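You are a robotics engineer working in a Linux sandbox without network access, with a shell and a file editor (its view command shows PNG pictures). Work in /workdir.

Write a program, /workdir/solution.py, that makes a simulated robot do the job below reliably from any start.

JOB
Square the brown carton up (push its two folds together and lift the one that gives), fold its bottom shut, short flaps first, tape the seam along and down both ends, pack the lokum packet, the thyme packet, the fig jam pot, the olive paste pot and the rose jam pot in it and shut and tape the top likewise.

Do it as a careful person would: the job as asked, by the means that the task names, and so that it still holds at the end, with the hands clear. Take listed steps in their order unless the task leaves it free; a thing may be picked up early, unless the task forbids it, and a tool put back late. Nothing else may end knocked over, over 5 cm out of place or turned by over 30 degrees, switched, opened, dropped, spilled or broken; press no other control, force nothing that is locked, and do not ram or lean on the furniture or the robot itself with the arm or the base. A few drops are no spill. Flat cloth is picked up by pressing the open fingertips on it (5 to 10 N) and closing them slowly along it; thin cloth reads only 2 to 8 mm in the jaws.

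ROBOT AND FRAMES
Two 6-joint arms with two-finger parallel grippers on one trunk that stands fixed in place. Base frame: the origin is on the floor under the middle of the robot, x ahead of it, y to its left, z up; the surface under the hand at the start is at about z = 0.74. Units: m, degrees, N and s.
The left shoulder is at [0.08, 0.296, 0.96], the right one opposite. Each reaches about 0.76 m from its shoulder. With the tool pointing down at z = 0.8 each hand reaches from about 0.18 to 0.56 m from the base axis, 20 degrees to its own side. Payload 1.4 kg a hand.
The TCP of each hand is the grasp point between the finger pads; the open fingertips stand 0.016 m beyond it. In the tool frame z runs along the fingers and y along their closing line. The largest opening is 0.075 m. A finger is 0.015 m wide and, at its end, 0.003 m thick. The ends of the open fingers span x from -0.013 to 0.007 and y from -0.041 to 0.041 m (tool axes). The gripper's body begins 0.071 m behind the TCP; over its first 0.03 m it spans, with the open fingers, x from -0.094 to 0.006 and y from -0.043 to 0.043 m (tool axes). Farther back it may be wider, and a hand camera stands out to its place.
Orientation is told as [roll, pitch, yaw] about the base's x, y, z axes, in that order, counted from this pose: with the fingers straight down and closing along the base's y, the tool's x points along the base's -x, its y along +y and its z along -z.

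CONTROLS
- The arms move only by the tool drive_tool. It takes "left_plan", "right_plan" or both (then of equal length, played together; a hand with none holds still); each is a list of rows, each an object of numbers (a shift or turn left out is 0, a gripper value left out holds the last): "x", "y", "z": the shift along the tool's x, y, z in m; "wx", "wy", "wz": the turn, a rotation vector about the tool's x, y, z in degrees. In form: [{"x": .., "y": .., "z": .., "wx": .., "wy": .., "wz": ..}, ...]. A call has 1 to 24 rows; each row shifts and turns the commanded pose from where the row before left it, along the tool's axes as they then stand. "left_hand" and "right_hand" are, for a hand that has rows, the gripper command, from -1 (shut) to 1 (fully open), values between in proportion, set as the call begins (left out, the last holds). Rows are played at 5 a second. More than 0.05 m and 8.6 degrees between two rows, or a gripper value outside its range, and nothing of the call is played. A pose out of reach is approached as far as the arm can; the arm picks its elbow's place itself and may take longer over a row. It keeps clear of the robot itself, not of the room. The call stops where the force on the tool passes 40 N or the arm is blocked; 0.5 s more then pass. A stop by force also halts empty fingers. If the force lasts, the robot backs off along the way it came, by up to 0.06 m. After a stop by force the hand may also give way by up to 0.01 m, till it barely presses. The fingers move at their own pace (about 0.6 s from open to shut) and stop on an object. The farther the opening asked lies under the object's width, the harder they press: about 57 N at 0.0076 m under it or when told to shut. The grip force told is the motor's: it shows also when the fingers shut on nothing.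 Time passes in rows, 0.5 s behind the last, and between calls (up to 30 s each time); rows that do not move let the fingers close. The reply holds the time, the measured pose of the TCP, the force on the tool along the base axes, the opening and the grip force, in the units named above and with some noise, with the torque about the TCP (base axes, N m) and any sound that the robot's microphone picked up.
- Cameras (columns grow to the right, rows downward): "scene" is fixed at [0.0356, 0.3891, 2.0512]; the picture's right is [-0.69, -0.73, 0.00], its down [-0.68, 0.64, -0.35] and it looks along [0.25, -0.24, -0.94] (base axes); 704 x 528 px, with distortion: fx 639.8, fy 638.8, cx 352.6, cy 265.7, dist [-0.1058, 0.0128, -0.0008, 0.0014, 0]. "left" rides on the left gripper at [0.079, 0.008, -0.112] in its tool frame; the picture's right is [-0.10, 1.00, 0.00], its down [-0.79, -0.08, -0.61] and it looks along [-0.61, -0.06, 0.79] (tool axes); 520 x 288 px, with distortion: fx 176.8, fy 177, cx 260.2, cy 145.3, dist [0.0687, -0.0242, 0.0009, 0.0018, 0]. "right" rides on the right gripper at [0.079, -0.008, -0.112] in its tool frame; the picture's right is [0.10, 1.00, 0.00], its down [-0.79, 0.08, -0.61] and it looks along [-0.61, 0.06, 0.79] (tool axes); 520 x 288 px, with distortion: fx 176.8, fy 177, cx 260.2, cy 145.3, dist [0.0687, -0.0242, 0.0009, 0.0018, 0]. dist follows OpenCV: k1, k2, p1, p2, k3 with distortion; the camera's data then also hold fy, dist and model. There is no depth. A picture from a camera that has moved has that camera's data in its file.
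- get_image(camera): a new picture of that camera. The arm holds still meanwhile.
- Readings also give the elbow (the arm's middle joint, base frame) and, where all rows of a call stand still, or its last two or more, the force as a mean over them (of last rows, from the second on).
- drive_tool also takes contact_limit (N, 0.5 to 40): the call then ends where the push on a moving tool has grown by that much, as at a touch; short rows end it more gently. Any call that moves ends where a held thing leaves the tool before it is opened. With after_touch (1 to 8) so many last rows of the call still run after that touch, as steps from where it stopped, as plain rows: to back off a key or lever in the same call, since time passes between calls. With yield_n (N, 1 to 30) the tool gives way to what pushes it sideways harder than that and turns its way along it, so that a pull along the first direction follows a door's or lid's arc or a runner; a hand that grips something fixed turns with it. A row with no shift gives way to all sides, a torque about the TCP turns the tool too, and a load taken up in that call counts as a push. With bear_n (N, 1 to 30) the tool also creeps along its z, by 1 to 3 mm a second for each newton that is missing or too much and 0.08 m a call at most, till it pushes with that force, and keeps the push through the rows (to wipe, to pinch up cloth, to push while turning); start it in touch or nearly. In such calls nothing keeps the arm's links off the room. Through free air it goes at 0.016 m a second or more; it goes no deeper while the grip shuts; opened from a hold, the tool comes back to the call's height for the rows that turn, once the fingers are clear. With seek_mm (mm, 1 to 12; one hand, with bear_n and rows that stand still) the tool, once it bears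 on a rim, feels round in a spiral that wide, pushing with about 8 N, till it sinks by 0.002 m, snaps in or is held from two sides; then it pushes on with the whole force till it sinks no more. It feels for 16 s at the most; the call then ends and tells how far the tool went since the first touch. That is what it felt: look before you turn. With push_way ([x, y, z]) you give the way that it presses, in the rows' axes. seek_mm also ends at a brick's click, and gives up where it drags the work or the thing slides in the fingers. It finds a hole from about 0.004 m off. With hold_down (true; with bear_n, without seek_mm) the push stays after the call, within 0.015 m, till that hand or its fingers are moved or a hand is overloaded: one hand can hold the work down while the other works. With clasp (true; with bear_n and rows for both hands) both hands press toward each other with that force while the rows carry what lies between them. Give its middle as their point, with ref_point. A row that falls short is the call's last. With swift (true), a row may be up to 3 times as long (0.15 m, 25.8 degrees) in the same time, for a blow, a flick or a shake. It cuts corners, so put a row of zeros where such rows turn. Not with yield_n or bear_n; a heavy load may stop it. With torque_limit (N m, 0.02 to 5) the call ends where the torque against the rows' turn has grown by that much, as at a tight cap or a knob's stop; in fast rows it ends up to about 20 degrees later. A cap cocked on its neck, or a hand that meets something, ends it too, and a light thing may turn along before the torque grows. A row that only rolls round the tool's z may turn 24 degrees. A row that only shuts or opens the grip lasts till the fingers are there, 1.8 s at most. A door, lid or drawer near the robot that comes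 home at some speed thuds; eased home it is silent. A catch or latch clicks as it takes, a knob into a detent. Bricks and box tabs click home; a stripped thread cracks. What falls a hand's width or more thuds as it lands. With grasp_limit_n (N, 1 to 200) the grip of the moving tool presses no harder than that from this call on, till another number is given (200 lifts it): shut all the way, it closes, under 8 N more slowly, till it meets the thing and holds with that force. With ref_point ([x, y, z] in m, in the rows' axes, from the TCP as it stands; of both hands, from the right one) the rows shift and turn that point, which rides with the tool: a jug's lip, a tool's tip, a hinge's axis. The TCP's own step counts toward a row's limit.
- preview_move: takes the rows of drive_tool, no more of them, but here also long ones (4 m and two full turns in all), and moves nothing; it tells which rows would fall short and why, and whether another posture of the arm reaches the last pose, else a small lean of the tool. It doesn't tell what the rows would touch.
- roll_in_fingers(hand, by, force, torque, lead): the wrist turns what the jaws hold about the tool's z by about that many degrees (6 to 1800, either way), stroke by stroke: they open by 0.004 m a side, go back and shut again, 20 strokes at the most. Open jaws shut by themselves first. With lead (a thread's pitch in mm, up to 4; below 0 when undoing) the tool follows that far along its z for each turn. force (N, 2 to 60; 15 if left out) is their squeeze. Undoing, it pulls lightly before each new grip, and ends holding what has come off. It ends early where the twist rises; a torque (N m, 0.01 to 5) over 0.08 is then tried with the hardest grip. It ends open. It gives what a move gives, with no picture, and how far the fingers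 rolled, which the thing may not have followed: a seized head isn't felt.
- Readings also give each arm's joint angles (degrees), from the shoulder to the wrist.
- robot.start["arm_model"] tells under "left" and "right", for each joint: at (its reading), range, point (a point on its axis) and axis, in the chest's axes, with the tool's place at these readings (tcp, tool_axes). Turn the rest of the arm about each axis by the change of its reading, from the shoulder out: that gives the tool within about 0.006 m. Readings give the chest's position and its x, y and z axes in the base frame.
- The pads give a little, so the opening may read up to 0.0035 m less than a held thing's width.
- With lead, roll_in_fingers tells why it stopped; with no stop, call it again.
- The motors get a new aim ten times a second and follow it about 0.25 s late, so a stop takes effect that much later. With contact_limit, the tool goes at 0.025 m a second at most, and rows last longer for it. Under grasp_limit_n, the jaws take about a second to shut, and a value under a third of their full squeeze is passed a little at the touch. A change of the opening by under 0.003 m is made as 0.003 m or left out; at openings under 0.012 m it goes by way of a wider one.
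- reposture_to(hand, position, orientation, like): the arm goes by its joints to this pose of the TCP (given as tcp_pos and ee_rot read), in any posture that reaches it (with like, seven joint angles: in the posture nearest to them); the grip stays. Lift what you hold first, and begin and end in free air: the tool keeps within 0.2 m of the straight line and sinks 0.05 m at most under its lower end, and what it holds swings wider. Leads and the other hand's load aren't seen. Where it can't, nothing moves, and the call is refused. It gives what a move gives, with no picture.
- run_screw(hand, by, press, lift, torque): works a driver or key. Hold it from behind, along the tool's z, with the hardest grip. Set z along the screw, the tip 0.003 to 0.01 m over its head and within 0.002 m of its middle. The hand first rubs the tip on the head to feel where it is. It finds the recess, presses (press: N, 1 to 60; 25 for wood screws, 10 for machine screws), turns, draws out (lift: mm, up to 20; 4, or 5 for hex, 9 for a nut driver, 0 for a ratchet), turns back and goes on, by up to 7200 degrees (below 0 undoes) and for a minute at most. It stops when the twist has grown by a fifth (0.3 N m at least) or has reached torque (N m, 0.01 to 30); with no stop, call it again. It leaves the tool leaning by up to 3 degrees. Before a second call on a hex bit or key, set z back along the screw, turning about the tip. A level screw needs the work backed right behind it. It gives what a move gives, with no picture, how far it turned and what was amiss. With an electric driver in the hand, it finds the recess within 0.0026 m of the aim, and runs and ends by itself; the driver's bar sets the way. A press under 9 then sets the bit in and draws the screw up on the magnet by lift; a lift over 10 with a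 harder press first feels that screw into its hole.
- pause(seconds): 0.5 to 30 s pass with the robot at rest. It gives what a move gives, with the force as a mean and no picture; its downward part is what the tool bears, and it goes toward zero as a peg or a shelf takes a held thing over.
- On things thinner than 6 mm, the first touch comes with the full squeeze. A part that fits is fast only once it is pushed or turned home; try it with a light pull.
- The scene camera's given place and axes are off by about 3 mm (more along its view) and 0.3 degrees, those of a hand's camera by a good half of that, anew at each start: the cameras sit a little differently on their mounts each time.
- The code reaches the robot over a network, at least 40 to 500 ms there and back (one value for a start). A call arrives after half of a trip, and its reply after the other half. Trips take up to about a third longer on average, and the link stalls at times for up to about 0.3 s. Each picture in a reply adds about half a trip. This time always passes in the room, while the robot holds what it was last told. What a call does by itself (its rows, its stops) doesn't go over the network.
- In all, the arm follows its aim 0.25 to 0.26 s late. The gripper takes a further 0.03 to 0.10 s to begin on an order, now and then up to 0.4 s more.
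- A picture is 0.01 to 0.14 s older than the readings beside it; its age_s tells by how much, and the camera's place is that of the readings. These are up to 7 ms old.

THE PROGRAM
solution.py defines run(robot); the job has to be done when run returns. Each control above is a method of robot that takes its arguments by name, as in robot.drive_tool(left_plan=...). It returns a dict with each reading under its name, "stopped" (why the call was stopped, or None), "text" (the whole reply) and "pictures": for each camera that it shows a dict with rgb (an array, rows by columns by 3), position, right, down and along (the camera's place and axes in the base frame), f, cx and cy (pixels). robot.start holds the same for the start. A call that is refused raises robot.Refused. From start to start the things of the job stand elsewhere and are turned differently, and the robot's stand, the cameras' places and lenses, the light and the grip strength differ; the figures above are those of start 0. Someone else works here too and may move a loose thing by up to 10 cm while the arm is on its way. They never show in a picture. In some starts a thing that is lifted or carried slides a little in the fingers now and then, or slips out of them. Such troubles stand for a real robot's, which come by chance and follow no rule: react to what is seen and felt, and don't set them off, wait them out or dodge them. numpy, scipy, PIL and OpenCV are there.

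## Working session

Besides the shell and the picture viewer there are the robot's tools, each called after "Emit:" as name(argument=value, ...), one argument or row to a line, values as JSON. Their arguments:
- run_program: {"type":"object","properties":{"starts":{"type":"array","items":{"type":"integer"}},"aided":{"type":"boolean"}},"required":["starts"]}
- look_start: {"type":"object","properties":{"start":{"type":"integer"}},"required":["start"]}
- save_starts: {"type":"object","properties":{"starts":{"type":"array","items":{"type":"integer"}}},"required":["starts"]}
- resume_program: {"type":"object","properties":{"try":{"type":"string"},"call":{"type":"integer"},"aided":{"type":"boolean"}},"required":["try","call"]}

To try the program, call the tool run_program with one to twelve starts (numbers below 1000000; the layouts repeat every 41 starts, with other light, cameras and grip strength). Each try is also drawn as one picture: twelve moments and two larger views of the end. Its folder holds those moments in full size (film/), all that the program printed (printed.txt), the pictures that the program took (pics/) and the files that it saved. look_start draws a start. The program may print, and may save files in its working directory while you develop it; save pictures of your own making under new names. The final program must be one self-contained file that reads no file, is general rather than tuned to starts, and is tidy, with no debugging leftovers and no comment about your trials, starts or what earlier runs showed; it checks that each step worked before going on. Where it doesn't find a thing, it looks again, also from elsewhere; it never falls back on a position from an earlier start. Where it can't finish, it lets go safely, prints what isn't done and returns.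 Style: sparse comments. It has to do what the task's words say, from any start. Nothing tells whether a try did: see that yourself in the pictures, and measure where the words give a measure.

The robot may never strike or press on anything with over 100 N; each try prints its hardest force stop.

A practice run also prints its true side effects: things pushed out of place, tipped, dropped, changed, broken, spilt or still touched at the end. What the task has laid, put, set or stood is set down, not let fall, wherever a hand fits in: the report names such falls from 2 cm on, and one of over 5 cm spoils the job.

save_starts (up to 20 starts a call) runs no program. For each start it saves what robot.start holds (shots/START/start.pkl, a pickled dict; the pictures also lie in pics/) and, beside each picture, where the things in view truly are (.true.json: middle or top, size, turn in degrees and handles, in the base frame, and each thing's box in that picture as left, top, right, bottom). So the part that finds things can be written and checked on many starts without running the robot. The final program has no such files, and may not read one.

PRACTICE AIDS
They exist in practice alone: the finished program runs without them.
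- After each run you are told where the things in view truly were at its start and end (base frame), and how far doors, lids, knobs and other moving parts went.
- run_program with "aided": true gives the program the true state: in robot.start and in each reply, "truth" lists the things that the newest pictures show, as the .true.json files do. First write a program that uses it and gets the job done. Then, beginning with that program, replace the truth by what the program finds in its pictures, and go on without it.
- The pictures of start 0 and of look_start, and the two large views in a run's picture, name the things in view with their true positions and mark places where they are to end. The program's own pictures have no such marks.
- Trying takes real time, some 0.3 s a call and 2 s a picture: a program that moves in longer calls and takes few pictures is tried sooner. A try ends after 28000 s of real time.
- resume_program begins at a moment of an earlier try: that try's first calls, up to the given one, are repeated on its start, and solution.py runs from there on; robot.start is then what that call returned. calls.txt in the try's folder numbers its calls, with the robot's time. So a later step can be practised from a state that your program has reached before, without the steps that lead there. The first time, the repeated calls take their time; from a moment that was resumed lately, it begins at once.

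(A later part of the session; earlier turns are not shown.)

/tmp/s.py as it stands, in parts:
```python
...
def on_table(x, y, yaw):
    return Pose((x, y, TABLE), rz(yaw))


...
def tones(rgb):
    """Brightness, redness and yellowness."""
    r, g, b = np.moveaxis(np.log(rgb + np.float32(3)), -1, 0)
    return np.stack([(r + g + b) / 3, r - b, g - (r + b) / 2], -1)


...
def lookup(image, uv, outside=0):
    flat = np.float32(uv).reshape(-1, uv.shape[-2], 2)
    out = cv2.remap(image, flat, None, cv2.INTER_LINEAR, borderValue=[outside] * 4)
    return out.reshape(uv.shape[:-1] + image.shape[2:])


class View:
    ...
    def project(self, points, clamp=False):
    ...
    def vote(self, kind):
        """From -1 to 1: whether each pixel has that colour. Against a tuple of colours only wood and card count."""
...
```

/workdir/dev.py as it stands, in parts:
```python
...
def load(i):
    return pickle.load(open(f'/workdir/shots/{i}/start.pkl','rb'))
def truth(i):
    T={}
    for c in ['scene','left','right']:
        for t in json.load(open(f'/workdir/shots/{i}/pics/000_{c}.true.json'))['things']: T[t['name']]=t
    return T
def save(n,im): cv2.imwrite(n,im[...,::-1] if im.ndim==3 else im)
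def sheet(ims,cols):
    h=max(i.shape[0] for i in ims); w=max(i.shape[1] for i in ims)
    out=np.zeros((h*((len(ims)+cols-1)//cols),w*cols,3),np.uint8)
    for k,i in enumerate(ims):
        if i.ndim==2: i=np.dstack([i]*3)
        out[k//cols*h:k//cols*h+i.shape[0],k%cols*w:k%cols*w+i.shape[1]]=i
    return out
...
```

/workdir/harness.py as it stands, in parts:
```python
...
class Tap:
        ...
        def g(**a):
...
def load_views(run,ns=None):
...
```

Emit:
run_program(
  starts=[40,49,66,73,83,91,103,120],
  aided=false,
)

```text
start 40: the program ran to its end; ended at 1290 s after 830 calls; force stops 0; side effects: none; picture: runs/088_start40/film.png
truly, at the start (base frame, m): lokum packet middle [0.623, 0.162, 0.759], turned 156.0 degrees; brown carton inside top [0.557, -0.213, 0.813], turned 179.0 degrees; thyme packet middle [0.513, 0.211, 0.761], turned 156.0 degrees; fig jam pot middle [0.619, 0.079, 0.765], turned 156.0 degrees; olive paste pot middle [0.546, 0.111, 0.765], turned 156.0 degrees; rose jam pot middle [0.473, 0.143, 0.765], turned 156.0 degrees; brown carton right bottom flap middle [0.388, -0.172, 0.744], turned to -0.0 degrees (shut 90.0, open 0.0); brown carton back bottom flap middle [0.418, -0.169, 0.751], turned to 0.0 degrees (shut 90.0, open 0.0); brown carton right wall middle [0.386, -0.254, 0.744], turned to 2.0 degrees (shut 90.0, open 0.0); brown carton back wall middle [0.417, -0.255, 0.751], turned to 178.0 degrees (shut 90.0, open 0.0); brown carton right top flap middle [0.385, -0.337, 0.744], turned to -0.0 degrees (shut 90.0, open 0.0); brown carton back top flap middle [0.415, -0.341, 0.751], turned to 0.0 degrees (shut 90.0, open 0.0); brown carton front bottom flap middle [0.558, -0.171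, 0.742], turned to 0.0 degrees (shut 90.0, open 0.0); brown carton left bottom flap middle [0.588, -0.175, 0.748], turned to 0.0 degrees (shut 90.0, open 0.0); brown carton left wall middle [0.587, -0.258, 0.748], turned to 2.0 degrees (shut 90.0, open 0.0); brown carton front top flap middle [0.555, -0.344, 0.742], turned to 0.0 degrees (shut 90.0, open 0.0)
truly, at the end (base frame, m): red tape gun middle [0.572, -0.535, 0.769], turned -11.0 degrees
truly, parts that move: brown carton right bottom flap turns from 90 (shut) to 0 (open) degrees: -0 at the start, -0.1 to 137 on the way, 89.7 at the end; brown carton back bottom flap turns from 90 (shut) to 0 (open) degrees: 0 at the start, -2.8 to 90.7 on the way, 90 at the end; brown carton right wall turns from 90 (shut) to 0 (open) degrees: 2 at the start, 2 to 115.1 on the way, 87.2 at the end; brown carton back wall turns from 90 (shut) to 0 (open) degrees: 178 at the start, 64.9 to 178 on the way, 92.8 at the end; brown carton right top flap turns from 90 (shut) to 0 (open) degrees: -0 at the start, -67 to 143.7 on the way, 90 at the end; brown carton back top flap turns from 90 (shut) to 0 (open) degrees: 0 at the start, -1.5 to 90.6 on the way, 90.3 at the end; brown carton front bottom flap turns from 90 (shut) to 0 (open) degrees: 0 at the start, -3 to 90.3 on the way, 90 at the end; brown carton left bottom flap turns from 90 (shut) to 0 (open) degrees: 0 at the start, 0 to 144.2 on the way, 89.7 at the end
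The carton is packed and taped.

start 49: the program ran to its end; ended at 1370 s after 817 calls; force stops 0; side effects: none; picture: runs/088_start49/film.png
truly, at the start (base frame, m): brown carton middle [0.303, -0.123, 0.742], turned -87.0 degrees; lokum packet middle [0.338, 0.137, 0.759], turned 19.0 degrees; brown carton inside top [0.258, -0.125, 0.813], turned -87.0 degrees; thyme packet middle [0.452, 0.176, 0.761], turned 19.0 degrees; fig jam pot middle [0.285, 0.201, 0.765], turned 19.0 degrees; olive paste pot middle [0.36, 0.227, 0.765], turned 19.0 degrees; rose jam pot middle [0.436, 0.253, 0.765], turned 19.0 degrees; brown carton left wall middle [0.301, -0.093, 0.748], turned to 2.0 degrees (shut 90.0, open 0.0); brown carton left top flap middle [0.383, -0.088, 0.748], turned to 0.0 degrees (shut 90.0, open 0.0); brown carton front top flap middle [0.389, -0.118, 0.742], turned to 0.0 degrees (shut 90.0, open 0.0); brown carton left bottom flap middle [0.219, -0.097, 0.748], turned to 0.0 degrees (shut 90.0, open 0.0); brown carton front bottom flap middle [0.216, -0.128, 0.742], turned to 0.0 degrees (shut 90.0, open 0.0); brown carton back wall middle [0.31, -0.262, 0.751], turned to 178.0 degrees (shut 90.0, open 0.0); brown carton back top flap middle [0.397, -0.257, 0.751], turned to 0.0 degrees (shut 90.0, open 0.0); brown carton back bottom flap middle [0.224, -0.267, 0.751], turned to 0.0 degrees (shut 90.0, open 0.0); cream gift tray middle [0.387, 0.196, 0.746], turned 19.0 degrees
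truly, at the end (base frame, m): brown carton middle [0.337, -0.114, 0.792], turned 131.0 degrees; red tape gun middle [0.386, -0.514, 0.769], turned 10.0 degrees
truly, parts that move: brown carton left wall turns from 90 (shut) to 0 (open) degrees: 2 at the start, 2 to 114.8 on the way, 87.2 at the end; brown carton left top flap turns from 90 (shut) to 0 (open) degrees: 0 at the start, -72.2 to 123.9 on the way, 90 at the end; brown carton front top flap turns from 90 (shut) to 0 (open) degrees: 0 at the start, -3.3 to 90.4 on the way, 90.3 at the end; brown carton left bottom flap turns from 90 (shut) to 0 (open) degrees: 0 at the start, -0.1 to 147.6 on the way, 89.7 at the end; brown carton front bottom flap turns from 90 (shut) to 0 (open) degrees: 0 at the start, -3.4 to 90.3 on the way, 90 at the end; brown carton back wall turns from 90 (shut) to 0 (open) degrees: 178 at the start, 65.2 to 178 on the way, 92.8 at the end; brown carton back top flap turns from 90 (shut) to 0 (open) degrees: 0 at the start, -2.4 to 90.6 on the way, 90.4 at the end; brown carton back bottom flap turns from 90 (shut) to 0 (open) degrees: 0 at the start, -3.4 to 90.7 on the way, 90 at the end
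The carton is packed and taped.

start 66: the program ran to its end; ended at 1661 s after 829 calls; force stops 0; side effects: none; picture: runs/088_start66/film.png
truly, at the start (base frame, m): brown carton middle [0.429, -0.182, 0.742], turned -88.0 degrees; lokum packet middle [0.47, 0.178, 0.759], turned 3.0 degrees; brown carton inside top [0.385, -0.183, 0.813], turned -88.0 degrees; thyme packet middle [0.59, 0.185, 0.761], turned 3.0 degrees; fig jam pot middle [0.436, 0.254, 0.765], turned 3.0 degrees; olive paste pot middle [0.515, 0.258, 0.765], turned 3.0 degrees; rose jam pot middle [0.595, 0.263, 0.765], turned 3.0 degrees; brown carton left bottom flap middle [0.346, -0.154, 0.748], turned to 0.0 degrees (shut 90.0, open 0.0); brown carton front bottom flap middle [0.343, -0.184, 0.742], turned to 0.0 degrees (shut 90.0, open 0.0); brown carton left wall middle [0.429, -0.152, 0.748], turned to 2.0 degrees (shut 90.0, open 0.0); brown carton left top flap middle [0.511, -0.149, 0.748], turned to 0.0 degrees (shut 90.0, open 0.0); brown carton front top flap middle [0.516, -0.179, 0.742], turned to 0.0 degrees (shut 90.0, open 0.0); brown carton back bottom flap middle [0.347, -0.324, 0.751], turned to 0.0 degrees (shut 90.0, open 0.0); brown carton back wall middle [0.434, -0.322, 0.751], turned to 178.0 degrees (shut 90.0, open 0.0); brown carton right bottom flap middle [0.352, -0.354, 0.744], turned to -0.0 degrees (shut 90.0, open 0.0); brown carton right wall middle [0.435, -0.352, 0.744], turned to 2.0 degrees (shut 90.0, open 0.0)
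truly, at the end (base frame, m): brown carton middle [0.374, -0.131, 0.792], turned 134.0 degrees; red tape gun middle [0.487, -0.551, 0.769], turned -1.0 degrees
truly, parts that move: brown carton left bottom flap turns from 90 (shut) to 0 (open) degrees: 0 at the start, -0.5 to 148.7 on the way, 89.7 at the end; brown carton front bottom flap turns from 90 (shut) to 0 (open) degrees: 0 at the start, -3.7 to 90.3 on the way, 90 at the end; brown carton left wall turns from 90 (shut) to 0 (open) degrees: 2 at the start, 2 to 116.4 on the way, 87.2 at the end; brown carton left top flap turns from 90 (shut) to 0 (open) degrees: 0 at the start, -71 to 125.4 on the way, 90 at the end; brown carton front top flap turns from 90 (shut) to 0 (open) degrees: 0 at the start, -3.4 to 90.3 on the way, 90.3 at the end; brown carton back bottom flap turns from 90 (shut) to 0 (open) degrees: 0 at the start, -3.8 to 90.7 on the way, 90 at the end; brown carton back wall turns from 90 (shut) to 0 (open) degrees: 178 at the start, 63.6 to 178 on the way, 92.8 at the end; brown carton right bottom flap turns from 90 (shut) to 0 (open) degrees: -0 at the start, -1 to 134.7 on the way, 89.7 at the end
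The carton is packed and taped.

start 73: the program ran to its end; ended at 1462 s after 870 calls; force stops 0; side effects: none; picture: runs/088_start73/film.png
truly, at the start (base frame, m): brown carton middle [0.513, -0.304, 0.742], turned -124.0 degrees; lokum packet middle [0.663, 0.159, 0.759], turned 159.0 degrees; brown carton inside top [0.476, -0.279, 0.813], turned -124.0 degrees; thyme packet middle [0.551, 0.201, 0.761], turned 159.0 degrees; fig jam pot middle [0.664, 0.075, 0.765], turned 159.0 degrees; olive paste pot middle [0.589, 0.103, 0.765], turned 159.0 degrees; rose jam pot middle [0.514, 0.131, 0.765], turned 159.0 degrees; brown carton left bottom flap middle [0.461, -0.233, 0.748], turned to 0.0 degrees (shut 90.0, open 0.0); brown carton front bottom flap middle [0.441, -0.256, 0.742], turned to 0.0 degrees (shut 90.0, open 0.0); brown carton back bottom flap middle [0.363, -0.372, 0.751], turned to 0.0 degrees (shut 90.0, open 0.0); brown carton left wall middle [0.529, -0.279, 0.748], turned to 2.0 degrees (shut 90.0, open 0.0); brown carton right bottom flap middle [0.349, -0.399, 0.744], turned to -0.0 degrees (shut 90.0, open 0.0); brown carton back wall middle [0.434, -0.42, 0.751], turned to 178.0 degrees (shut 90.0, open 0.0); brown carton right wall middle [0.417, -0.445, 0.744], turned to 2.0 degrees (shut 90.0, open 0.0); brown carton left top flap middle [0.598, -0.326, 0.748], turned to 0.0 degrees (shut 90.0, open 0.0); brown carton front top flap middle [0.584, -0.353, 0.742], turned to 0.0 degrees (shut 90.0, open 0.0)
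truly, at the end (base frame, m): brown carton middle [0.37, -0.133, 0.792], turned 136.0 degrees; red tape gun middle [0.543, -0.656, 0.769], turned 33.0 degrees
truly, parts that move: brown carton left bottom flap turns from 90 (shut) to 0 (open) degrees: 0 at the start, 0 to 144.7 on the way, 89.7 at the end; brown carton front bottom flap turns from 90 (shut) to 0 (open) degrees: 0 at the start, -3.2 to 90.3 on the way, 90 at the end; brown carton back bottom flap turns from 90 (shut) to 0 (open) degrees: 0 at the start, -2.5 to 90.6 on the way, 90 at the end; brown carton left wall turns from 90 (shut) to 0 (open) degrees: 2 at the start, 2 to 114.5 on the way, 87.2 at the end; brown carton right bottom flap turns from 90 (shut) to 0 (open) degrees: -0 at the start, -0 to 138 on the way, 89.7 at the end; brown carton back wall turns from 90 (shut) to 0 (open) degrees: 178 at the start, 65.5 to 178 on the way, 92.8 at the end; brown carton right wall turns from 90 (shut) to 0 (open) degrees: 2 at the start, 2 to 114.5 on the way, 87.2 at the end; brown carton left top flap turns from 90 (shut) to 0 (open) degrees: 0 at the start, -64.6 to 124.9 on the way, 90 at the end
The carton is packed and taped.

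start 83: the program ran to its end; ended at 1431 s after 802 calls; force stops 0; side effects: none; picture: runs/088_start83/film.png
truly, at the start (base frame, m): lokum packet middle [0.367, 0.141, 0.759], turned -13.0 degrees; brown carton inside top [0.353, -0.155, 0.813], turned -151.0 degrees; thyme packet middle [0.484, 0.113, 0.761], turned -13.0 degrees; fig jam pot middle [0.356, 0.224, 0.765], turned -13.0 degrees; olive paste pot middle [0.434, 0.205, 0.765], turned -13.0 degrees; rose jam pot middle [0.512, 0.187, 0.765], turned -13.0 degrees; brown carton front bottom flap middle [0.333, -0.119, 0.742], turned to 0.0 degrees (shut 90.0, open 0.0); brown carton left bottom flap middle [0.361, -0.108, 0.748], turned to 0.0 degrees (shut 90.0, open 0.0); brown carton back bottom flap middle [0.211, -0.188, 0.751], turned to 0.0 degrees (shut 90.0, open 0.0); brown carton left wall middle [0.401, -0.179, 0.748], turned to 2.0 degrees (shut 90.0, open 0.0); brown carton back wall middle [0.253, -0.263, 0.751], turned to 178.0 degrees (shut 90.0, open 0.0); brown carton right bottom flap middle [0.187, -0.206, 0.744], turned to -0.0 degrees (shut 90.0, open 0.0); brown carton left top flap middle [0.442, -0.251, 0.748], turned to 0.0 degrees (shut 90.0, open 0.0); brown carton front top flap middle [0.418, -0.269, 0.742], turned to 0.0 degrees (shut 90.0, open 0.0); brown carton back top flap middle [0.296, -0.338, 0.751], turned to 0.0 degrees (shut 90.0, open 0.0); cream gift tray middle [0.44, 0.165, 0.746], turned -13.0 degrees
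truly, at the end (base frame, m): brown carton middle [0.368, -0.131, 0.792], turned 135.0 degrees; red tape gun middle [0.36, -0.626, 0.769], turned 23.0 degrees
truly, parts that move: brown carton front bottom flap turns from 90 (shut) to 0 (open) degrees: 0 at the start, -3.5 to 90.3 on the way, 90 at the end; brown carton left bottom flap turns from 90 (shut) to 0 (open) degrees: 0 at the start, 0 to 145.1 on the way, 89.7 at the end; brown carton back bottom flap turns from 90 (shut) to 0 (open) degrees: 0 at the start, -3.2 to 90.4 on the way, 90 at the end; brown carton left wall turns from 90 (shut) to 0 (open) degrees: 2 at the start, 2 to 114.9 on the way, 87.2 at the end; brown carton back wall turns from 90 (shut) to 0 (open) degrees: 178 at the start, 65.1 to 178 on the way, 92.8 at the end; brown carton right bottom flap turns from 90 (shut) to 0 (open) degrees: -0 at the start, -0 to 137.1 on the way, 89.7 at the end; brown carton left top flap turns from 90 (shut) to 0 (open) degrees: 0 at the start, -70.7 to 124 on the way, 90 at the end; brown carton front top flap turns from 90 (shut) to 0 (open) degrees: 0 at the start, -3.1 to 90.3 on the way, 90.3 at the end
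The carton is packed and taped.

start 91: the program ran to its end; ended at 1297 s after 793 calls; force stops 0; side effects: none; picture: runs/088_start91/film.png
truly, at the start (base frame, m): brown carton middle [0.386, -0.129, 0.742], turned -78.0 degrees; lokum packet middle [0.424, 0.166, 0.759], turned 30.0 degrees; brown carton inside top [0.342, -0.138, 0.813], turned -78.0 degrees; thyme packet middle [0.527, 0.226, 0.761], turned 30.0 degrees; fig jam pot middle [0.358, 0.218, 0.765], turned 30.0 degrees; olive paste pot middle [0.428, 0.258, 0.765], turned 30.0 degrees; rose jam pot middle [0.497, 0.298, 0.765], turned 30.0 degrees; brown carton left bottom flap middle [0.299, -0.116, 0.748], turned to 0.0 degrees (shut 90.0, open 0.0); brown carton left wall middle [0.38, -0.099, 0.748], turned to 2.0 degrees (shut 90.0, open 0.0); brown carton front bottom flap middle [0.301, -0.146, 0.742], turned to 0.0 degrees (shut 90.0, open 0.0); brown carton left top flap middle [0.46, -0.083, 0.748], turned to 0.0 degrees (shut 90.0, open 0.0); brown carton front top flap middle [0.47, -0.111, 0.742], turned to 0.0 degrees (shut 90.0, open 0.0); brown carton back bottom flap middle [0.329, -0.283, 0.751], turned to 0.0 degrees (shut 90.0, open 0.0); brown carton back wall middle [0.414, -0.266, 0.751], turned to 178.0 degrees (shut 90.0, open 0.0); brown carton back top flap middle [0.498, -0.248, 0.751], turned to 0.0 degrees (shut 90.0, open 0.0); carton leaflet middle [0.691, -0.16, 0.873], turned -86.0 degrees
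truly, at the end (base frame, m): brown carton middle [0.367, -0.134, 0.792], turned 135.0 degrees; red tape gun middle [0.441, -0.522, 0.769], turned 24.0 degrees
truly, parts that move: brown carton left bottom flap turns from 90 (shut) to 0 (open) degrees: 0 at the start, 0 to 147.7 on the way, 89.7 at the end; brown carton left wall turns from 90 (shut) to 0 (open) degrees: 2 at the start, 2 to 115.8 on the way, 87.3 at the end; brown carton front bottom flap turns from 90 (shut) to 0 (open) degrees: 0 at the start, -2.8 to 90.3 on the way, 90 at the end; brown carton left top flap turns from 90 (shut) to 0 (open) degrees: 0 at the start, -70.8 to 126.2 on the way, 90 at the end; brown carton front top flap turns from 90 (shut) to 0 (open) degrees: 0 at the start, -3.1 to 90.3 on the way, 90.3 at the end; brown carton back bottom flap turns from 90 (shut) to 0 (open) degrees: 0 at the start, -2.9 to 90.6 on the way, 90 at the end; brown carton back wall turns from 90 (shut) to 0 (open) degrees: 178 at the start, 64.2 to 178 on the way, 92.7 at the end; brown carton back top flap turns from 90 (shut) to 0 (open) degrees: 0 at the start, -4.5 to 90.7 on the way, 90.3 at the end
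The carton is packed and taped.

start 103: the program ran to its end; ended at 1411 s after 775 calls; force stops 0; side effects: none; picture: runs/088_start103/film.png
truly, at the start (base frame, m): brown carton middle [0.404, -0.254, 0.742], turned -98.0 degrees; lokum packet middle [0.614, 0.168, 0.759], turned 163.0 degrees; brown carton inside top [0.36, -0.247, 0.813], turned -98.0 degrees; thyme packet middle [0.499, 0.203, 0.761], turned 163.0 degrees; fig jam pot middle [0.62, 0.085, 0.765], turned 163.0 degrees; olive paste pot middle [0.544, 0.108, 0.765], turned 163.0 degrees; rose jam pot middle [0.467, 0.131, 0.765], turned 163.0 degrees; brown carton left bottom flap middle [0.327, -0.212, 0.748], turned to 0.0 degrees (shut 90.0, open 0.0); brown carton left wall middle [0.408, -0.224, 0.748], turned to 2.0 degrees (shut 90.0, open 0.0); brown carton front bottom flap middle [0.318, -0.241, 0.742], turned to 0.0 degrees (shut 90.0, open 0.0); brown carton back bottom flap middle [0.298, -0.38, 0.751], turned to 0.0 degrees (shut 90.0, open 0.0); brown carton back wall middle [0.383, -0.392, 0.751], turned to 178.0 degrees (shut 90.0, open 0.0); brown carton left top flap middle [0.49, -0.236, 0.748], turned to 0.0 degrees (shut 90.0, open 0.0); brown carton front top flap middle [0.489, -0.266, 0.742], turned to 0.0 degrees (shut 90.0, open 0.0); brown carton back top flap middle [0.469, -0.405, 0.751], turned to 0.0 degrees (shut 90.0, open 0.0); carton leaflet middle [0.645, -0.268, 0.873], turned -93.0 degrees
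truly, at the end (base frame, m): brown carton middle [0.365, -0.139, 0.792], turned 135.0 degrees; red tape gun middle [0.451, -0.605, 0.769], turned 15.0 degrees
truly, parts that move: brown carton left bottom flap turns from 90 (shut) to 0 (open) degrees: 0 at the start, 0 to 142.9 on the way, 89.7 at the end; brown carton left wall turns from 90 (shut) to 0 (open) degrees: 2 at the start, 2 to 115.8 on the way, 87.2 at the end; brown carton front bottom flap turns from 90 (shut) to 0 (open) degrees: 0 at the start, -3.6 to 90.2 on the way, 90 at the end; brown carton back bottom flap turns from 90 (shut) to 0 (open) degrees: 0 at the start, -3.3 to 90.5 on the way, 90 at the end; brown carton back wall turns from 90 (shut) to 0 (open) degrees: 178 at the start, 64.2 to 178 on the way, 92.8 at the end; brown carton left top flap turns from 90 (shut) to 0 (open) degrees: 0 at the start, -67 to 126.1 on the way, 90 at the end; brown carton front top flap turns from 90 (shut) to 0 (open) degrees: 0 at the start, -3.2 to 90.3 on the way, 90.3 at the end; brown carton back top flap turns from 90 (shut) to 0 (open) degrees: 0 at the start, -2.1 to 90.6 on the way, 90.4 at the end
The carton is packed and taped.

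start 120: the program ran to its end; ended at 2060 s after 1226 calls; force stops 0; side effects: none; picture: runs/088_start120/film.png
truly, at the start (base frame, m): brown carton middle [0.336, -0.141, 0.742], turned -79.0 degrees; lokum packet middle [0.295, 0.153, 0.759], turned 34.0 degrees; brown carton inside top [0.292, -0.149, 0.813], turned -79.0 degrees; thyme packet middle [0.394, 0.22, 0.761], turned 34.0 degrees; fig jam pot middle [0.226, 0.201, 0.765], turned 34.0 degrees; olive paste pot middle [0.293, 0.246, 0.765], turned 34.0 degrees; rose jam pot middle [0.359, 0.29, 0.765], turned 34.0 degrees; brown carton left wall middle [0.331, -0.111, 0.748], turned to 2.0 degrees (shut 90.0, open 0.0); brown carton left bottom flap middle [0.25, -0.126, 0.748], turned to 0.0 degrees (shut 90.0, open 0.0); brown carton front bottom flap middle [0.251, -0.156, 0.742], turned to 0.0 degrees (shut 90.0, open 0.0); brown carton left top flap middle [0.412, -0.096, 0.748], turned to 0.0 degrees (shut 90.0, open 0.0); brown carton front top flap middle [0.421, -0.125, 0.742], turned to 0.0 degrees (shut 90.0, open 0.0); cream gift tray middle [0.326, 0.222, 0.746], turned 34.0 degrees; brown carton back wall middle [0.362, -0.278, 0.751], turned to 178.0 degrees (shut 90.0, open 0.0); brown carton back bottom flap middle [0.277, -0.294, 0.751], turned to 0.0 degrees (shut 90.0, open 0.0); brown carton back top flap middle [0.447, -0.262, 0.751], turned to 0.0 degrees (shut 90.0, open 0.0)
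truly, at the end (base frame, m): brown carton middle [0.35, -0.253, 0.792], turned 140.0 degrees; cream gift tray middle [0.371, 0.236, 0.746], turned 34.0 degrees
truly, parts that move: brown carton left wall turns from 90 (shut) to 0 (open) degrees: 2 at the start, 2 to 114.5 on the way, 87.2 at the end; brown carton left bottom flap turns from 90 (shut) to 0 (open) degrees: 0 at the start, -0.1 to 147.3 on the way, 89.7 at the end; brown carton front bottom flap turns from 90 (shut) to 0 (open) degrees: 0 at the start, -2.9 to 90.3 on the way, 90 at the end; brown carton left top flap turns from 90 (shut) to 0 (open) degrees: 0 at the start, -66 to 124.6 on the way, 90 at the end; brown carton front top flap turns from 90 (shut) to 0 (open) degrees: 0 at the start, -2.9 to 90.3 on the way, 90.3 at the end; brown carton back wall turns from 90 (shut) to 0 (open) degrees: 178 at the start, 65.5 to 178 on the way, 92.8 at the end; brown carton back bottom flap turns from 90 (shut) to 0 (open) degrees: 0 at the start, -2.6 to 90.7 on the way, 90 at the end; brown carton back top flap turns from 90 (shut) to 0 (open) degrees: 0 at the start, -3.9 to 90.7 on the way, 90.3 at the end
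Stopped: the tray is not to be seen. Not done: putting the tape gun and the tray back.
```

```bash
cd /workdir; ls runs/088_start120 runs/088_start120/film; ls runs/088_start120/pics | tail -5; wc -l runs/088_start120/calls.txt; tail -5 runs/088_start120/calls.txt | cut -c1-200; cat pn.py
```

```text
runs/088_start120:
calls.txt
film
film.png
pics
printed.txt
solution.py

runs/088_start120/film:
00_0s.png
01_1078s.png
02_1357s.png
03_1511s.png
04_1679s.png
05_1793s.png
06_1882s.png
07_1937s.png
08_1981s.png
09_2012s.png
10_2044s.png
11_2060s.png
988_left.png
996_scene.json
996_scene.png
997_left.json
997_left.png
1226 runs/088_start120/calls.txt
1222 2052.7 s drive_tool
1223 2053.8 s drive_tool
1224 2055.4 s drive_tool
1225 2058.7 s drive_tool
1226 2059.8 s drive_tool
# pn.py run cols width n1 n2:crop ... : pictures by CALL number
import sys,glob,os,pickle,cv2,numpy as np
sys.path.insert(0,'/workdir'); import harness
from dev import save,sheet
d=sorted(glob.glob(f'/workdir/runs/{sys.argv[1]}*'))[0]; S=pickle.load(open(d+'/shots.pkl','rb')); F=sorted(glob.glob(d+'/pics/*.png'),key=lambda f:int(os.path.basename(f).split('_')[0]))[-len(S):]
ims=[]
for a in sys.argv[4:]:
    n,_,c=a.partition(':')
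    if n[0]=='f': f=sorted(glob.glob(f'{d}/film/{n[1:]}*.png'))[0]; cam='scene'
    else: k=min(range(len(S)),key=lambda k:abs(S[k]['n']-int(n))); f=F[k]; cam=S[k]['camera']; n=str(S[k]['n'])+cam[0]
    im=cv2.imread(f)[...,::-1]
    if cam!='scene': im=im[::-1,::-1]
    if c=='c': c='330,130,570,330' if cam=='scene' else '100,60,420,288'
    if c: x0,y0,x1,y1=map(int,c.split(',')); im=im[y0:y1,x0:x1]
    k=float(sys.argv[3])/im.shape[1]; im=cv2.resize(np.ascontiguousarray(im),None,fx=k,fy=k,interpolation=cv2.INTER_CUBIC if k>1 else cv2.INTER_AREA)
    im=(255*(im/255.)**.75).astype(np.uint8); cv2.putText(im,n,(4,14),0,.5,(0,255,255),1); ims.append(im)
save('/workdir/v/a.png',sheet(ims,int(sys.argv[2])))
```

View /workdir/runs/088_start120/film.png

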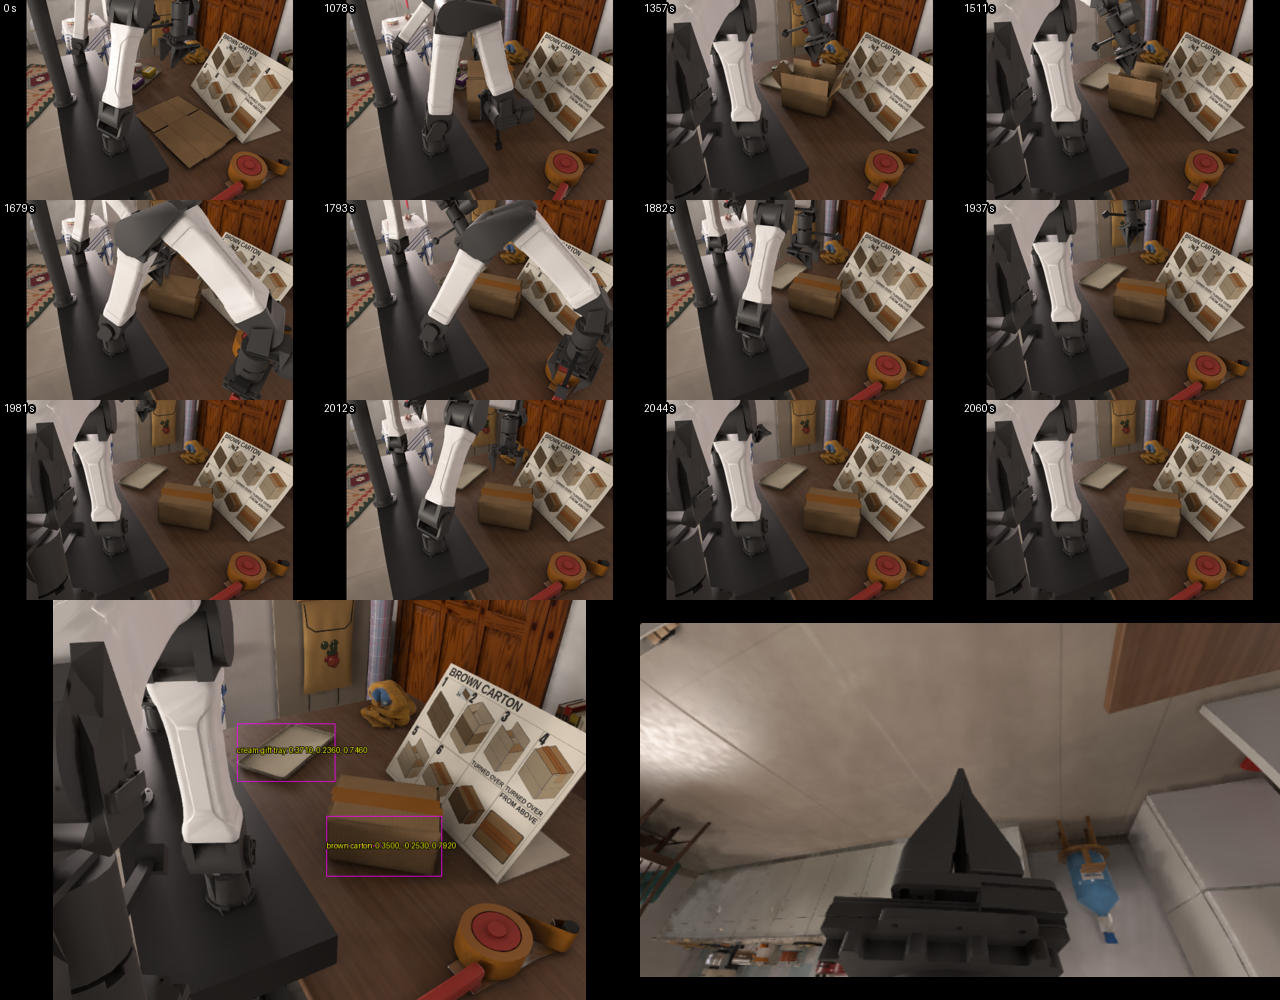

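```bash
cd /workdir && ls runs/088_start120/pics | grep png | sort -n | tail -42 | tr '\n' ' '; cat runs/088_start120/pics/996_scene.json | head -c 700; echo; cat > pu.py <<'EOF'
# pu.py run cols width n[:crop] ... : pictures of an unaided run by their file number
import sys,glob,os,cv2,numpy as np
sys.path.insert(0,'/workdir')
from dev import save,sheet
d=sorted(glob.glob(f'/workdir/runs/{sys.argv[1]}*'))[0]; F={int(os.path.basename(f).split('_')[0]):f for f in glob.glob(d+'/pics/*.png')}; ims=[]
for a in sys.argv[4:]:
    n,_,c=a.partition(':'); n=min(F,key=lambda k:abs(k-int(n))); f=F[n]; im=cv2.imread(f)[...,::-1]
    if 'scene' not in f: im=im[::-1,::-1]
    if c: x0,y0,x1,y1=map(int,c.split(',')); im=im[y0:y1,x0:x1]
    k=float(sys.argv[3])/im.shape[1]; im=cv2.resize(np.ascontiguousarray(im),None,fx=k,fy=k,interpolation=cv2.INTER_CUBIC if k>1 else cv2.INTER_AREA)
    cv2.putText(im,os.path.basename(f)[:-4],(4,14),0,.5,(0,255,255),1); ims.append(im)
save('/workdir/v/a.png',sheet(ims,int(sys.argv[2])))
EOF
awk '{print $1,$2,$4}' runs/088_start120/calls.txt | grep -n get_image | tail -45 | tr '\n' ';'
```

```text
1134_scene.png 1135_left.png 1140_scene.png 1141_right.png 1152_scene.png 1153_right.png 1157_scene.png 1158_left.png 1161_scene.png 1162_left.png 1164_scene.png 1165_left.png 1167_scene.png 1168_left.png 1176_scene.png 1177_left.png 1182_scene.png 1183_right.png 1194_scene.png 1195_right.png 1199_scene.png 1200_left.png 1202_scene.png 1203_left.png 1205_scene.png 1206_left.png 1208_scene.png 1209_left.png 1217_scene.png 1218_left.png 1223_scene.png 1224_right.png 1235_scene.png 1236_right.png 1240_scene.png 1241_left.png 1244_scene.png 1245_left.png 1247_scene.png 1248_left.png 1250_scene.png 1251_left.png {"position": [-0.0137, -0.7348, 1.3269], "right": [0.8972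, -0.4416, 0.0], "down": [-0.26, -0.5281, -0.8084], "along": [0.357, 0.7253, -0.5887], "f": 569.2, "cx": 352.6, "cy": 265.7, "fy": 568.3, "dist": [-0.1058, 0.0128, -0.0008, 0.0014, 0], "model": "radial", "age_s": 0.084}
1092:1092 1850.9 get_image;1094:1094 1853.0 get_image;1095:1095 1853.3 get_image;1103:1103 1867.0 get_image;1104:1104 1867.2 get_image;1109:1109 1881.6 get_image;1110:1110 1881.8 get_image;1121:1121 1894.2 get_image;1122:1122 1894.5 get_image;1126:1126 1909.0 get_image;1127:1127 1909.3 get_image;1130:1130 1917.1 get_image;1131:1131 1917.3 get_image;1133:1133 1919.5 get_image;1134:1134 1919.8 get_image;1136:1136 1922.6 get_image;1137:1137 1922.8 get_image;1145:1145 1937.5 get_image;1146:1146 1937.7 get_image;1151:1151 1950.2 get_image;1152:1152 1950.5 get_image;1163:1163 1962.8 get_image;1164:1164 1963.1 get_image;1168:1168 1975.1 get_image;1169:1169 1975.4 get_image;1171:1171 1978.2 get_image;1172:1172 1978.5 get_image;1174:1174 1980.7 get_image;1175:1175 1981.0 get_image;1177:1177 1983.2 get_image;1178:1178 1983.5 get_image;1186:1186 1997.7 get_image;1187:1187 1998.0 get_image;1192:1192 2011.7 get_image;1193:1193 2012.0 get_image;1204:1204 2024.2 get_image;1205:1205 2024.5 get_image;1209:1209 2036.5 get_image;1210:1210 2036.7 get_image;1213:1213 2044.3 get_image;1214:1214 2044.5 get_image;1216:1216 2046.4 get_image;1217:1217 2046.7 get_image;1219:1219 2049.4 get_image;1220:1220 2049.6 get_image;
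```

```bash
cd /workdir && python pu.py 088_start120 3 470 1157 1158 1162 1165 1168 1240 1241 1245 1251
```

```text
(no output)
```

View /workdir/v/a.png

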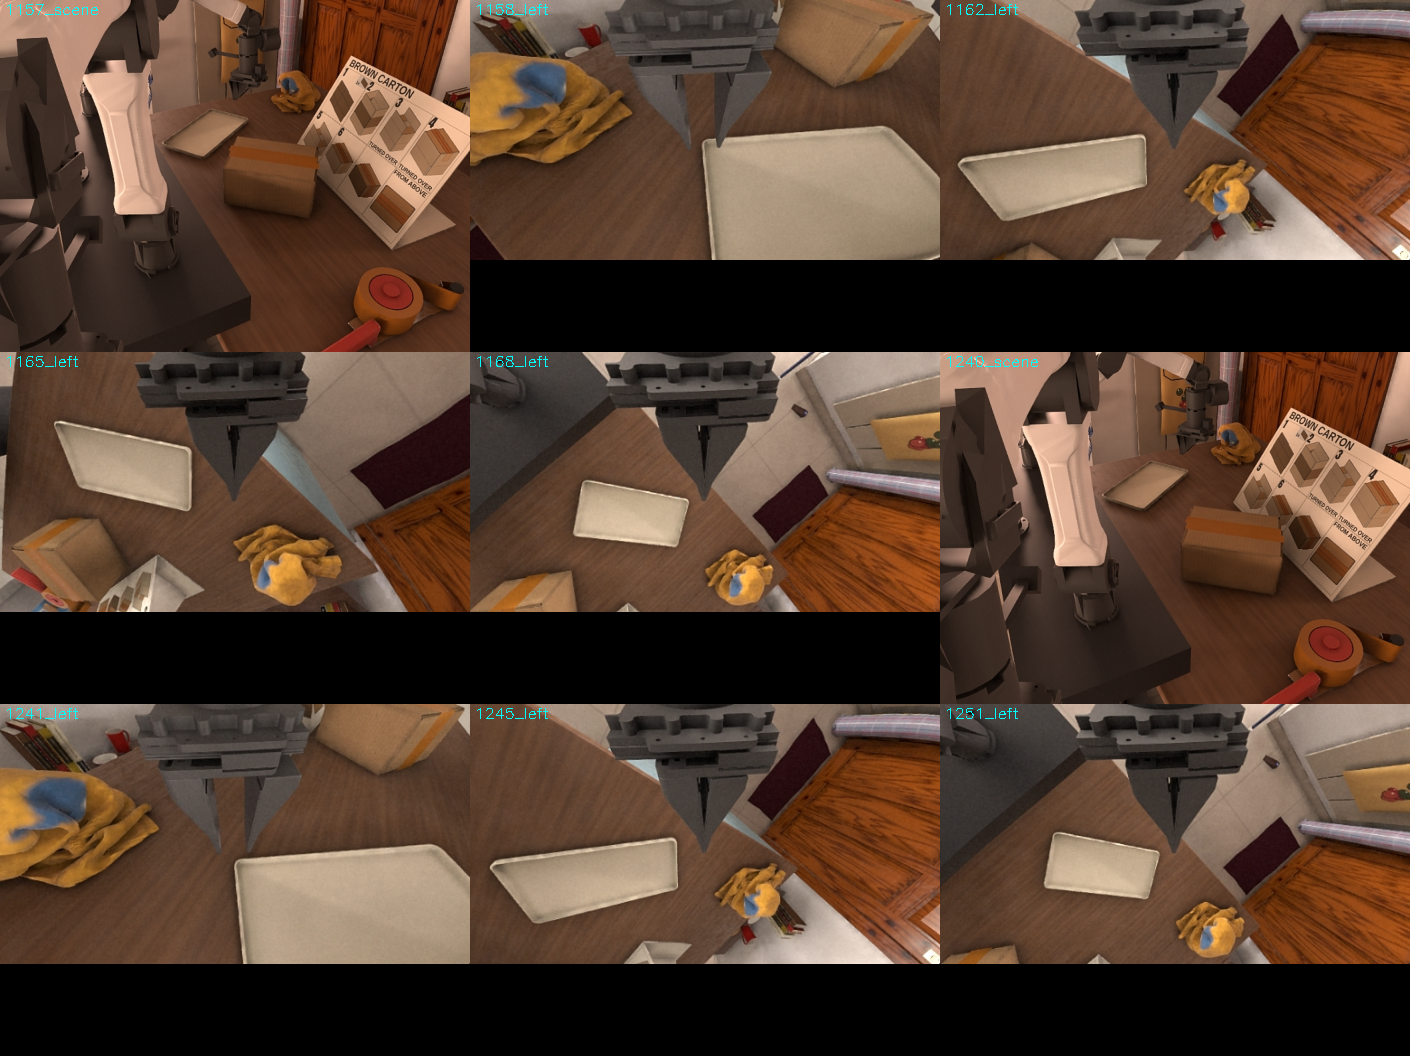

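```bash
cd /workdir && cat > t/q1.py <<'EOF'
import sys; sys.path.insert(0,'/workdir')
from harness import *
d='/workdir/runs/088_start120/pics/'
for f,tray,wood in (('1168_left',(640-470,160),(640-470,95)),('1162_left',(1060-940,178),(1060-940,90)),('1157_scene',(205,133),(330,270))):
    im=cv2.imread(d+f+'.png')[...,::-1]
    if 'left' in f: im=im[::-1,::-1]
    k=im.shape[1]/470; T=tones(cv2.GaussianBlur(im.astype(np.float32),(0,0),3)); g=lambda p:T[int(p[1]*k),int(p[0]*k)]
    print(f,g(tray),g(wood),g(tray)-g(wood))
rows=[]
for r in sorted(glob.glob('/workdir/runs/08[3-7]*')):
    if not os.path.exists(r+'/shots.pkl'): continue
    S=pickle.load(open(r+'/shots.pkl','rb')); ns=[s['n'] for s in S if 'cream gift tray' in s['truth'] and s['camera']!='right'][-4:]
    if not ns or ns[0]<600: continue
    out={}
    for v in load_views(os.path.basename(r),ns):
        t=v.truth['cream gift tray']; F=on_table(*t['centre'][:2],t['yaw'])
        P=F@np.array([[[x,y,.003] for x in np.linspace(-.1,.1,9) for y in np.linspace(-.04,.04,5)]]); uv=v.project(P); ok=lookup(v.free,uv)[0]>.99
        if ok.sum()>10: out[v.camera[0]]=(np.median(lookup(v.tone,uv)[0][ok],0)-v.wood[v.camera]).round(2).tolist(),round(float(lookup(v.vote('wood'),uv)[0][ok].mean()),2)
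    print(os.path.basename(r),out)
EOF
python t/q1.py
```

```text
1168_left [5.194 0.294 0.024] [ 4.399  0.647 -0.024] [ 0.794 -0.354  0.048]
1162_left [5.125 0.298 0.022] [ 4.278  0.662 -0.019] [ 0.846 -0.364  0.041]
1157_scene [ 4.796  0.577 -0.003] [ 3.945  0.958 -0.047] [ 0.851 -0.381  0.044]
083_start28 {'s': ([0.8199999928474426, -0.3100000023841858, 0.05000000074505806], -0.83), 'l': ([0.8999999761581421, -0.3400000035762787, 0.05000000074505806], -0.9)}
083_start29 {'s': ([0.8600000143051147, -0.3499999940395355, 0.03999999910593033], -0.95), 'l': ([0.8899999856948853, -0.3499999940395355, 0.05000000074505806], -0.95)}
083_start30 {'s': ([0.8199999928474426, -0.3499999940395355, 0.05000000074505806], -0.95), 'l': ([0.8600000143051147, -0.33000001311302185, 0.05000000074505806], -0.87)}
083_start31 {'s': ([0.8299999833106995, -0.36000001430511475, 0.05000000074505806], -0.98), 'l': ([0.800000011920929, -0.3499999940395355, 0.03999999910593033], -0.91)}
083_start33 {'s': ([0.8299999833106995, -0.3400000035762787, 0.05000000074505806], -0.93), 'l': ([0.9900000095367432, -0.36000001430511475, 0.05000000074505806], -0.99)}
083_start35 {'l': ([0.7599999904632568, -0.3499999940395355, 0.05000000074505806], -0.93)}
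083_start36 {'s': ([0.8700000047683716, -0.36000001430511475, 0.05000000074505806], -0.98), 'l': ([0.8899999856948853, -0.3400000035762787, 0.05000000074505806], -0.88)}
084_start100 {'s': ([0.9100000262260437, -0.36000001430511475, 0.03999999910593033], -0.97), 'l': ([0.8799999952316284, -0.36000001430511475, 0.03999999910593033], -1.0)}
084_start101 {'l': ([0.8999999761581421, -0.3700000047683716, 0.03999999910593033], -0.99), 's': ([0.9200000166893005, -0.36000001430511475, 0.05000000074505806], -0.96)}
084_start32 {'s': ([0.800000011920929, -0.33000001311302185, 0.05000000074505806], -0.85), 'l': ([0.8100000023841858, -0.33000001311302185, 0.05000000074505806], -0.85)}
084_start37 {'s': ([0.8700000047683716, -0.38999998569488525, 0.05000000074505806], -1.0)}
084_start38 {'s': ([0.2199999988079071, -0.009999999776482582, 0.07000000029802322], -0.94), 'l': ([0.41999998688697815, -0.3799999952316284, 0.029999999329447746], -0.96)}
084_start39 {'s': ([0.9399999976158142, -0.38999998569488525, 0.05000000074505806], -1.0)}
084_start55 {'l': ([0.6700000166893005, -0.33000001311302185, 0.05000000074505806], -0.89), 's': ([0.7300000190734863, -0.3199999928474426, 0.05000000074505806], -0.84)}
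084_start76 {'s': ([0.9100000262260437, -0.3700000047683716, 0.03999999910593033], -1.0), 'l': ([0.9399999976158142, -0.3499999940395355, 0.03999999910593033], -0.92)}
085_start143 {'s': ([0.8299999833106995, -0.33000001311302185, 0.03999999910593033], -0.85), 'l': ([0.8600000143051147, -0.36000001430511475, 0.03999999910593033], -0.97)}
085_start48 {'s': ([0.9200000166893005, -0.3799999952316284, 0.03999999910593033], -1.0)}
085_start50 {'s': ([0.8700000047683716, -0.36000001430511475, 0.05000000074505806], -1.0), 'l': ([0.8799999952316284, -0.3499999940395355, 0.03999999910593033], -0.94)}
085_start64 {'s': ([0.7300000190734863, -0.3400000035762787, 0.05000000074505806], -0.9), 'l': ([0.6800000071525574, -0.3499999940395355, 0.03999999910593033], -0.91)}
085_start79 {'s': ([0.8500000238418579, -0.3499999940395355, 0.05000000074505806], -0.96), 'l': ([0.8299999833106995, -0.3700000047683716, 0.05000000074505806], -1.0)}
085_start85 {'s': ([0.7699999809265137, -0.33000001311302185, 0.05000000074505806], -0.91), 'l': ([0.8199999928474426, -0.3400000035762787, 0.05000000074505806], -0.93)}
085_start96 {'s': ([0.6399999856948853, -0.3400000035762787, 0.03999999910593033], -0.85), 'l': ([0.6899999976158142, -0.33000001311302185, 0.03999999910593033], -0.89)}
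086_start96 {'l': ([0.6299999952316284, -0.33000001311302185, 0.03999999910593033], -0.87), 's': ([0.23999999463558197, -0.3100000023841858, 0.03999999910593033], -0.88)}
087_start43 {'s': ([0.800000011920929, -0.3199999928474426, 0.05000000074505806], -0.82), 'l': ([0.8700000047683716, -0.36000001430511475, 0.03999999910593033], -1.0)}
087_start46 {'s': ([0.8799999952316284, -0.3700000047683716, 0.05000000074505806], -1.0), 'l': ([0.7900000214576721, -0.3499999940395355, 0.05000000074505806], -0.97)}
087_start47 {'s': ([0.9200000166893005, -0.33000001311302185, 0.05000000074505806], -0.87), 'l': ([1.0399999618530273, -0.36000001430511475, 0.03999999910593033], -0.97)}
087_start52 {'s': ([0.949999988079071, -0.3799999952316284, 0.03999999910593033], -1.0), 'l': ([0.8100000023841858, -0.3499999940395355, 0.05000000074505806], -0.95)}
087_start56 {'s': ([0.8299999833106995, -0.36000001430511475, 0.05000000074505806], -0.99), 'l': ([0.7699999809265137, -0.3199999928474426, 0.05000000074505806], -0.85)}
087_start58 {'s': ([0.800000011920929, -0.3700000047683716, 0.05000000074505806], -1.0), 'l': ([0.7300000190734863, -0.3700000047683716, 0.05000000074505806], -1.0)}
087_start96 {'s': ([0.7200000286102295, -0.3400000035762787, 0.05000000074505806], -0.87), 'l': ([0.7699999809265137, -0.3400000035762787, 0.05000000074505806], -0.9)}
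```

```bash
cd /workdir && ls shots | wc -l; ls shots | sort -n | tr '\n' ' '; ls shots/$(ls shots | head -1) shots/$(ls shots | head -1)/pics; cat > t/q2.py <<'EOF'
import sys; sys.path.insert(0,'/workdir')
from harness import *
seen={}
for r in sorted(glob.glob('/workdir/runs/0[5-8]*')):
    if os.path.exists(r+'/shots.pkl'):
        S=pickle.load(open(r+'/shots.pkl','rb'))
        if S: seen[r.split('start')[1]]=S[-1]['wood']
for cam in ('scene','left','right'):
    W=np.array([w[cam] for w in seen.values()]); print(cam,len(W),np.percentile(W,[0,5,25,50,75,95,100],axis=0).T.round(2).tolist())
EOF
python t/q2.py; grep -n -E "tone\[|\.tone\b|wood" core.py sight.py eyes.py room.py work.py table.py steps.py | cut -c1-190
```

```text
40
0 1 2 3 4 5 6 7 8 9 10 11 12 13 14 15 16 17 18 19 20 21 22 23 24 25 26 27 28 29 30 31 32 33 34 35 36 37 38 39 shots/0:
pics
start.pkl

shots/0/pics:
000_left.json
000_left.png
000_left.true.json
000_right.json
000_right.png
000_right.true.json
000_scene.json
000_scene.png
000_scene.true.json
scene 68 [[3.83, 3.93, 4.0, 4.07, 4.16, 4.22, 4.32], [0.41, 0.46, 0.5, 0.56, 0.62, 0.66, 0.68], [-0.05, -0.03, -0.02, -0.01, 0.0, 0.01, 0.02]]
left 68 [[3.77, 3.84, 3.93, 4.0, 4.08, 4.18, 4.56], [0.41, 0.45, 0.51, 0.55, 0.61, 0.67, 0.68], [-0.03, -0.03, -0.02, -0.01, 0.01, 0.02, 0.03]]
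right 68 [[3.81, 3.85, 3.97, 4.06, 4.13, 4.22, 4.31], [0.39, 0.45, 0.52, 0.56, 0.61, 0.65, 0.66], [-0.05, -0.03, -0.02, -0.01, 0.0, 0.01, 0.03]]
sight.py:30:    'wood': lambda light, red, yellow: over(red, -0.3, 0.06) * under(red, 0.22, 0.06) * under(abs(yellow), 0.04, 0.02),
sight.py:55:    def __init__(self, camera, picture, pose, balls, wood):
sight.py:56:        self.camera, self.pose, self.rgb, self.wood = camera, pose, picture['rgb'], wood
sight.py:61:        self.tone = tones(cv2.GaussianBlur(self.rgb.astype(np.float32), (0, 0), 0.7))
sight.py:69:        grey = ndi.binary_opening(cv2.GaussianBlur(self.tone[..., 1], (0, 0), 1) < 0.3) | (self.tone[..., 0] < 2.6)
sight.py:91:        """From -1 to 1: whether each pixel has that colour. Against a tuple of colours only wood and card count."""
sight.py:93:            self.kept[kind] = np.max([*map(self.vote, kind), -np.maximum(self.vote('wood'), self.vote('card')).clip(0)], 0)
sight.py:95:            tone = self.tone - self.wood[self.camera]
sight.py:96:            if kind in ('card', 'wood'):
sight.py:97:                tone[..., 2] = cv2.GaussianBlur(tone[..., 2], (0, 0), 1.2)
sight.py:108:            grain = V(0.02, 0.025, 0.02) + V(0.3, 0.6, 0.6) * np.exp(-self.tone[..., :1])
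sight.py:109:            self.kept['slopes'] = [np.float32(cv2.Sobel(self.tone, -1, *d, scale=1 / 8) / grain) for d in ((1, 0), (0, 1))]
eyes.py:19:        self.wood = {camera: V(4.1, 0.55, -0.02) for camera in pictures}
eyes.py:36:        view = View(camera, picture, self.place(camera, joints), balls, self.wood)
eyes.py:40:    def learn_wood(self, views):
eyes.py:42:        for camera in self.wood:
eyes.py:43:            tone = np.vstack([lookup(view.tone, view.project(points)).reshape(-1, 3) for view in views if view.camera == camera])
eyes.py:44:            tone = tone[(abs(tone[:, 1] - 0.55) < 0.17) & (abs(tone[:, 2] + 0.02) < 0.06) & (tone[:, 0] > 3.3)]
eyes.py:47:                    self.wood[camera] = np.median(tone[abs(tone[:, 2] - self.wood[camera][2]) < width], axis=0)
eyes.py:128:        depth = [np.nanmean(np.where(lookup(view.free, uv) > 0.99, lookup(view.tone, uv)[..., 0], np.nan), axis=1)
room.py:24:    votes = chart(views, 'wood', 0)[:, abs(GRID[0, :, 1] + 0.3) < 0.35]
room.py:143:        return 150 * (trusts(views, model, 0.001) - 0.5).sum() - overlap(views, [('wood', model.corners())])[0]
room.py:145:    x, score = search([(-chart(views, 'wood', 0.01), lambda u, v: patch(u, v, *TRAY[:2], 0.02))], range(0, 180, 4), allowed)
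room.py:230:    tone, free = lookup(view.tone, uv).mean(0) * V(0.5, 1, 1), lookup(view.free, uv).mean(0) > 0.8
room.py:235:            steps = [np.linalg.norm(np.median(tone[strip], 0) - tone[side].mean(0)) for side in sides if free[side].all()]
work.py:242:        self.eyes.learn_wood(views)
work.py:251:        self.eyes.learn_wood(views)
table.py:50:        self.ground = chart(views + self.find_goods(self.places['lokum packet'], GOODS, views), 'wood', 0)
```

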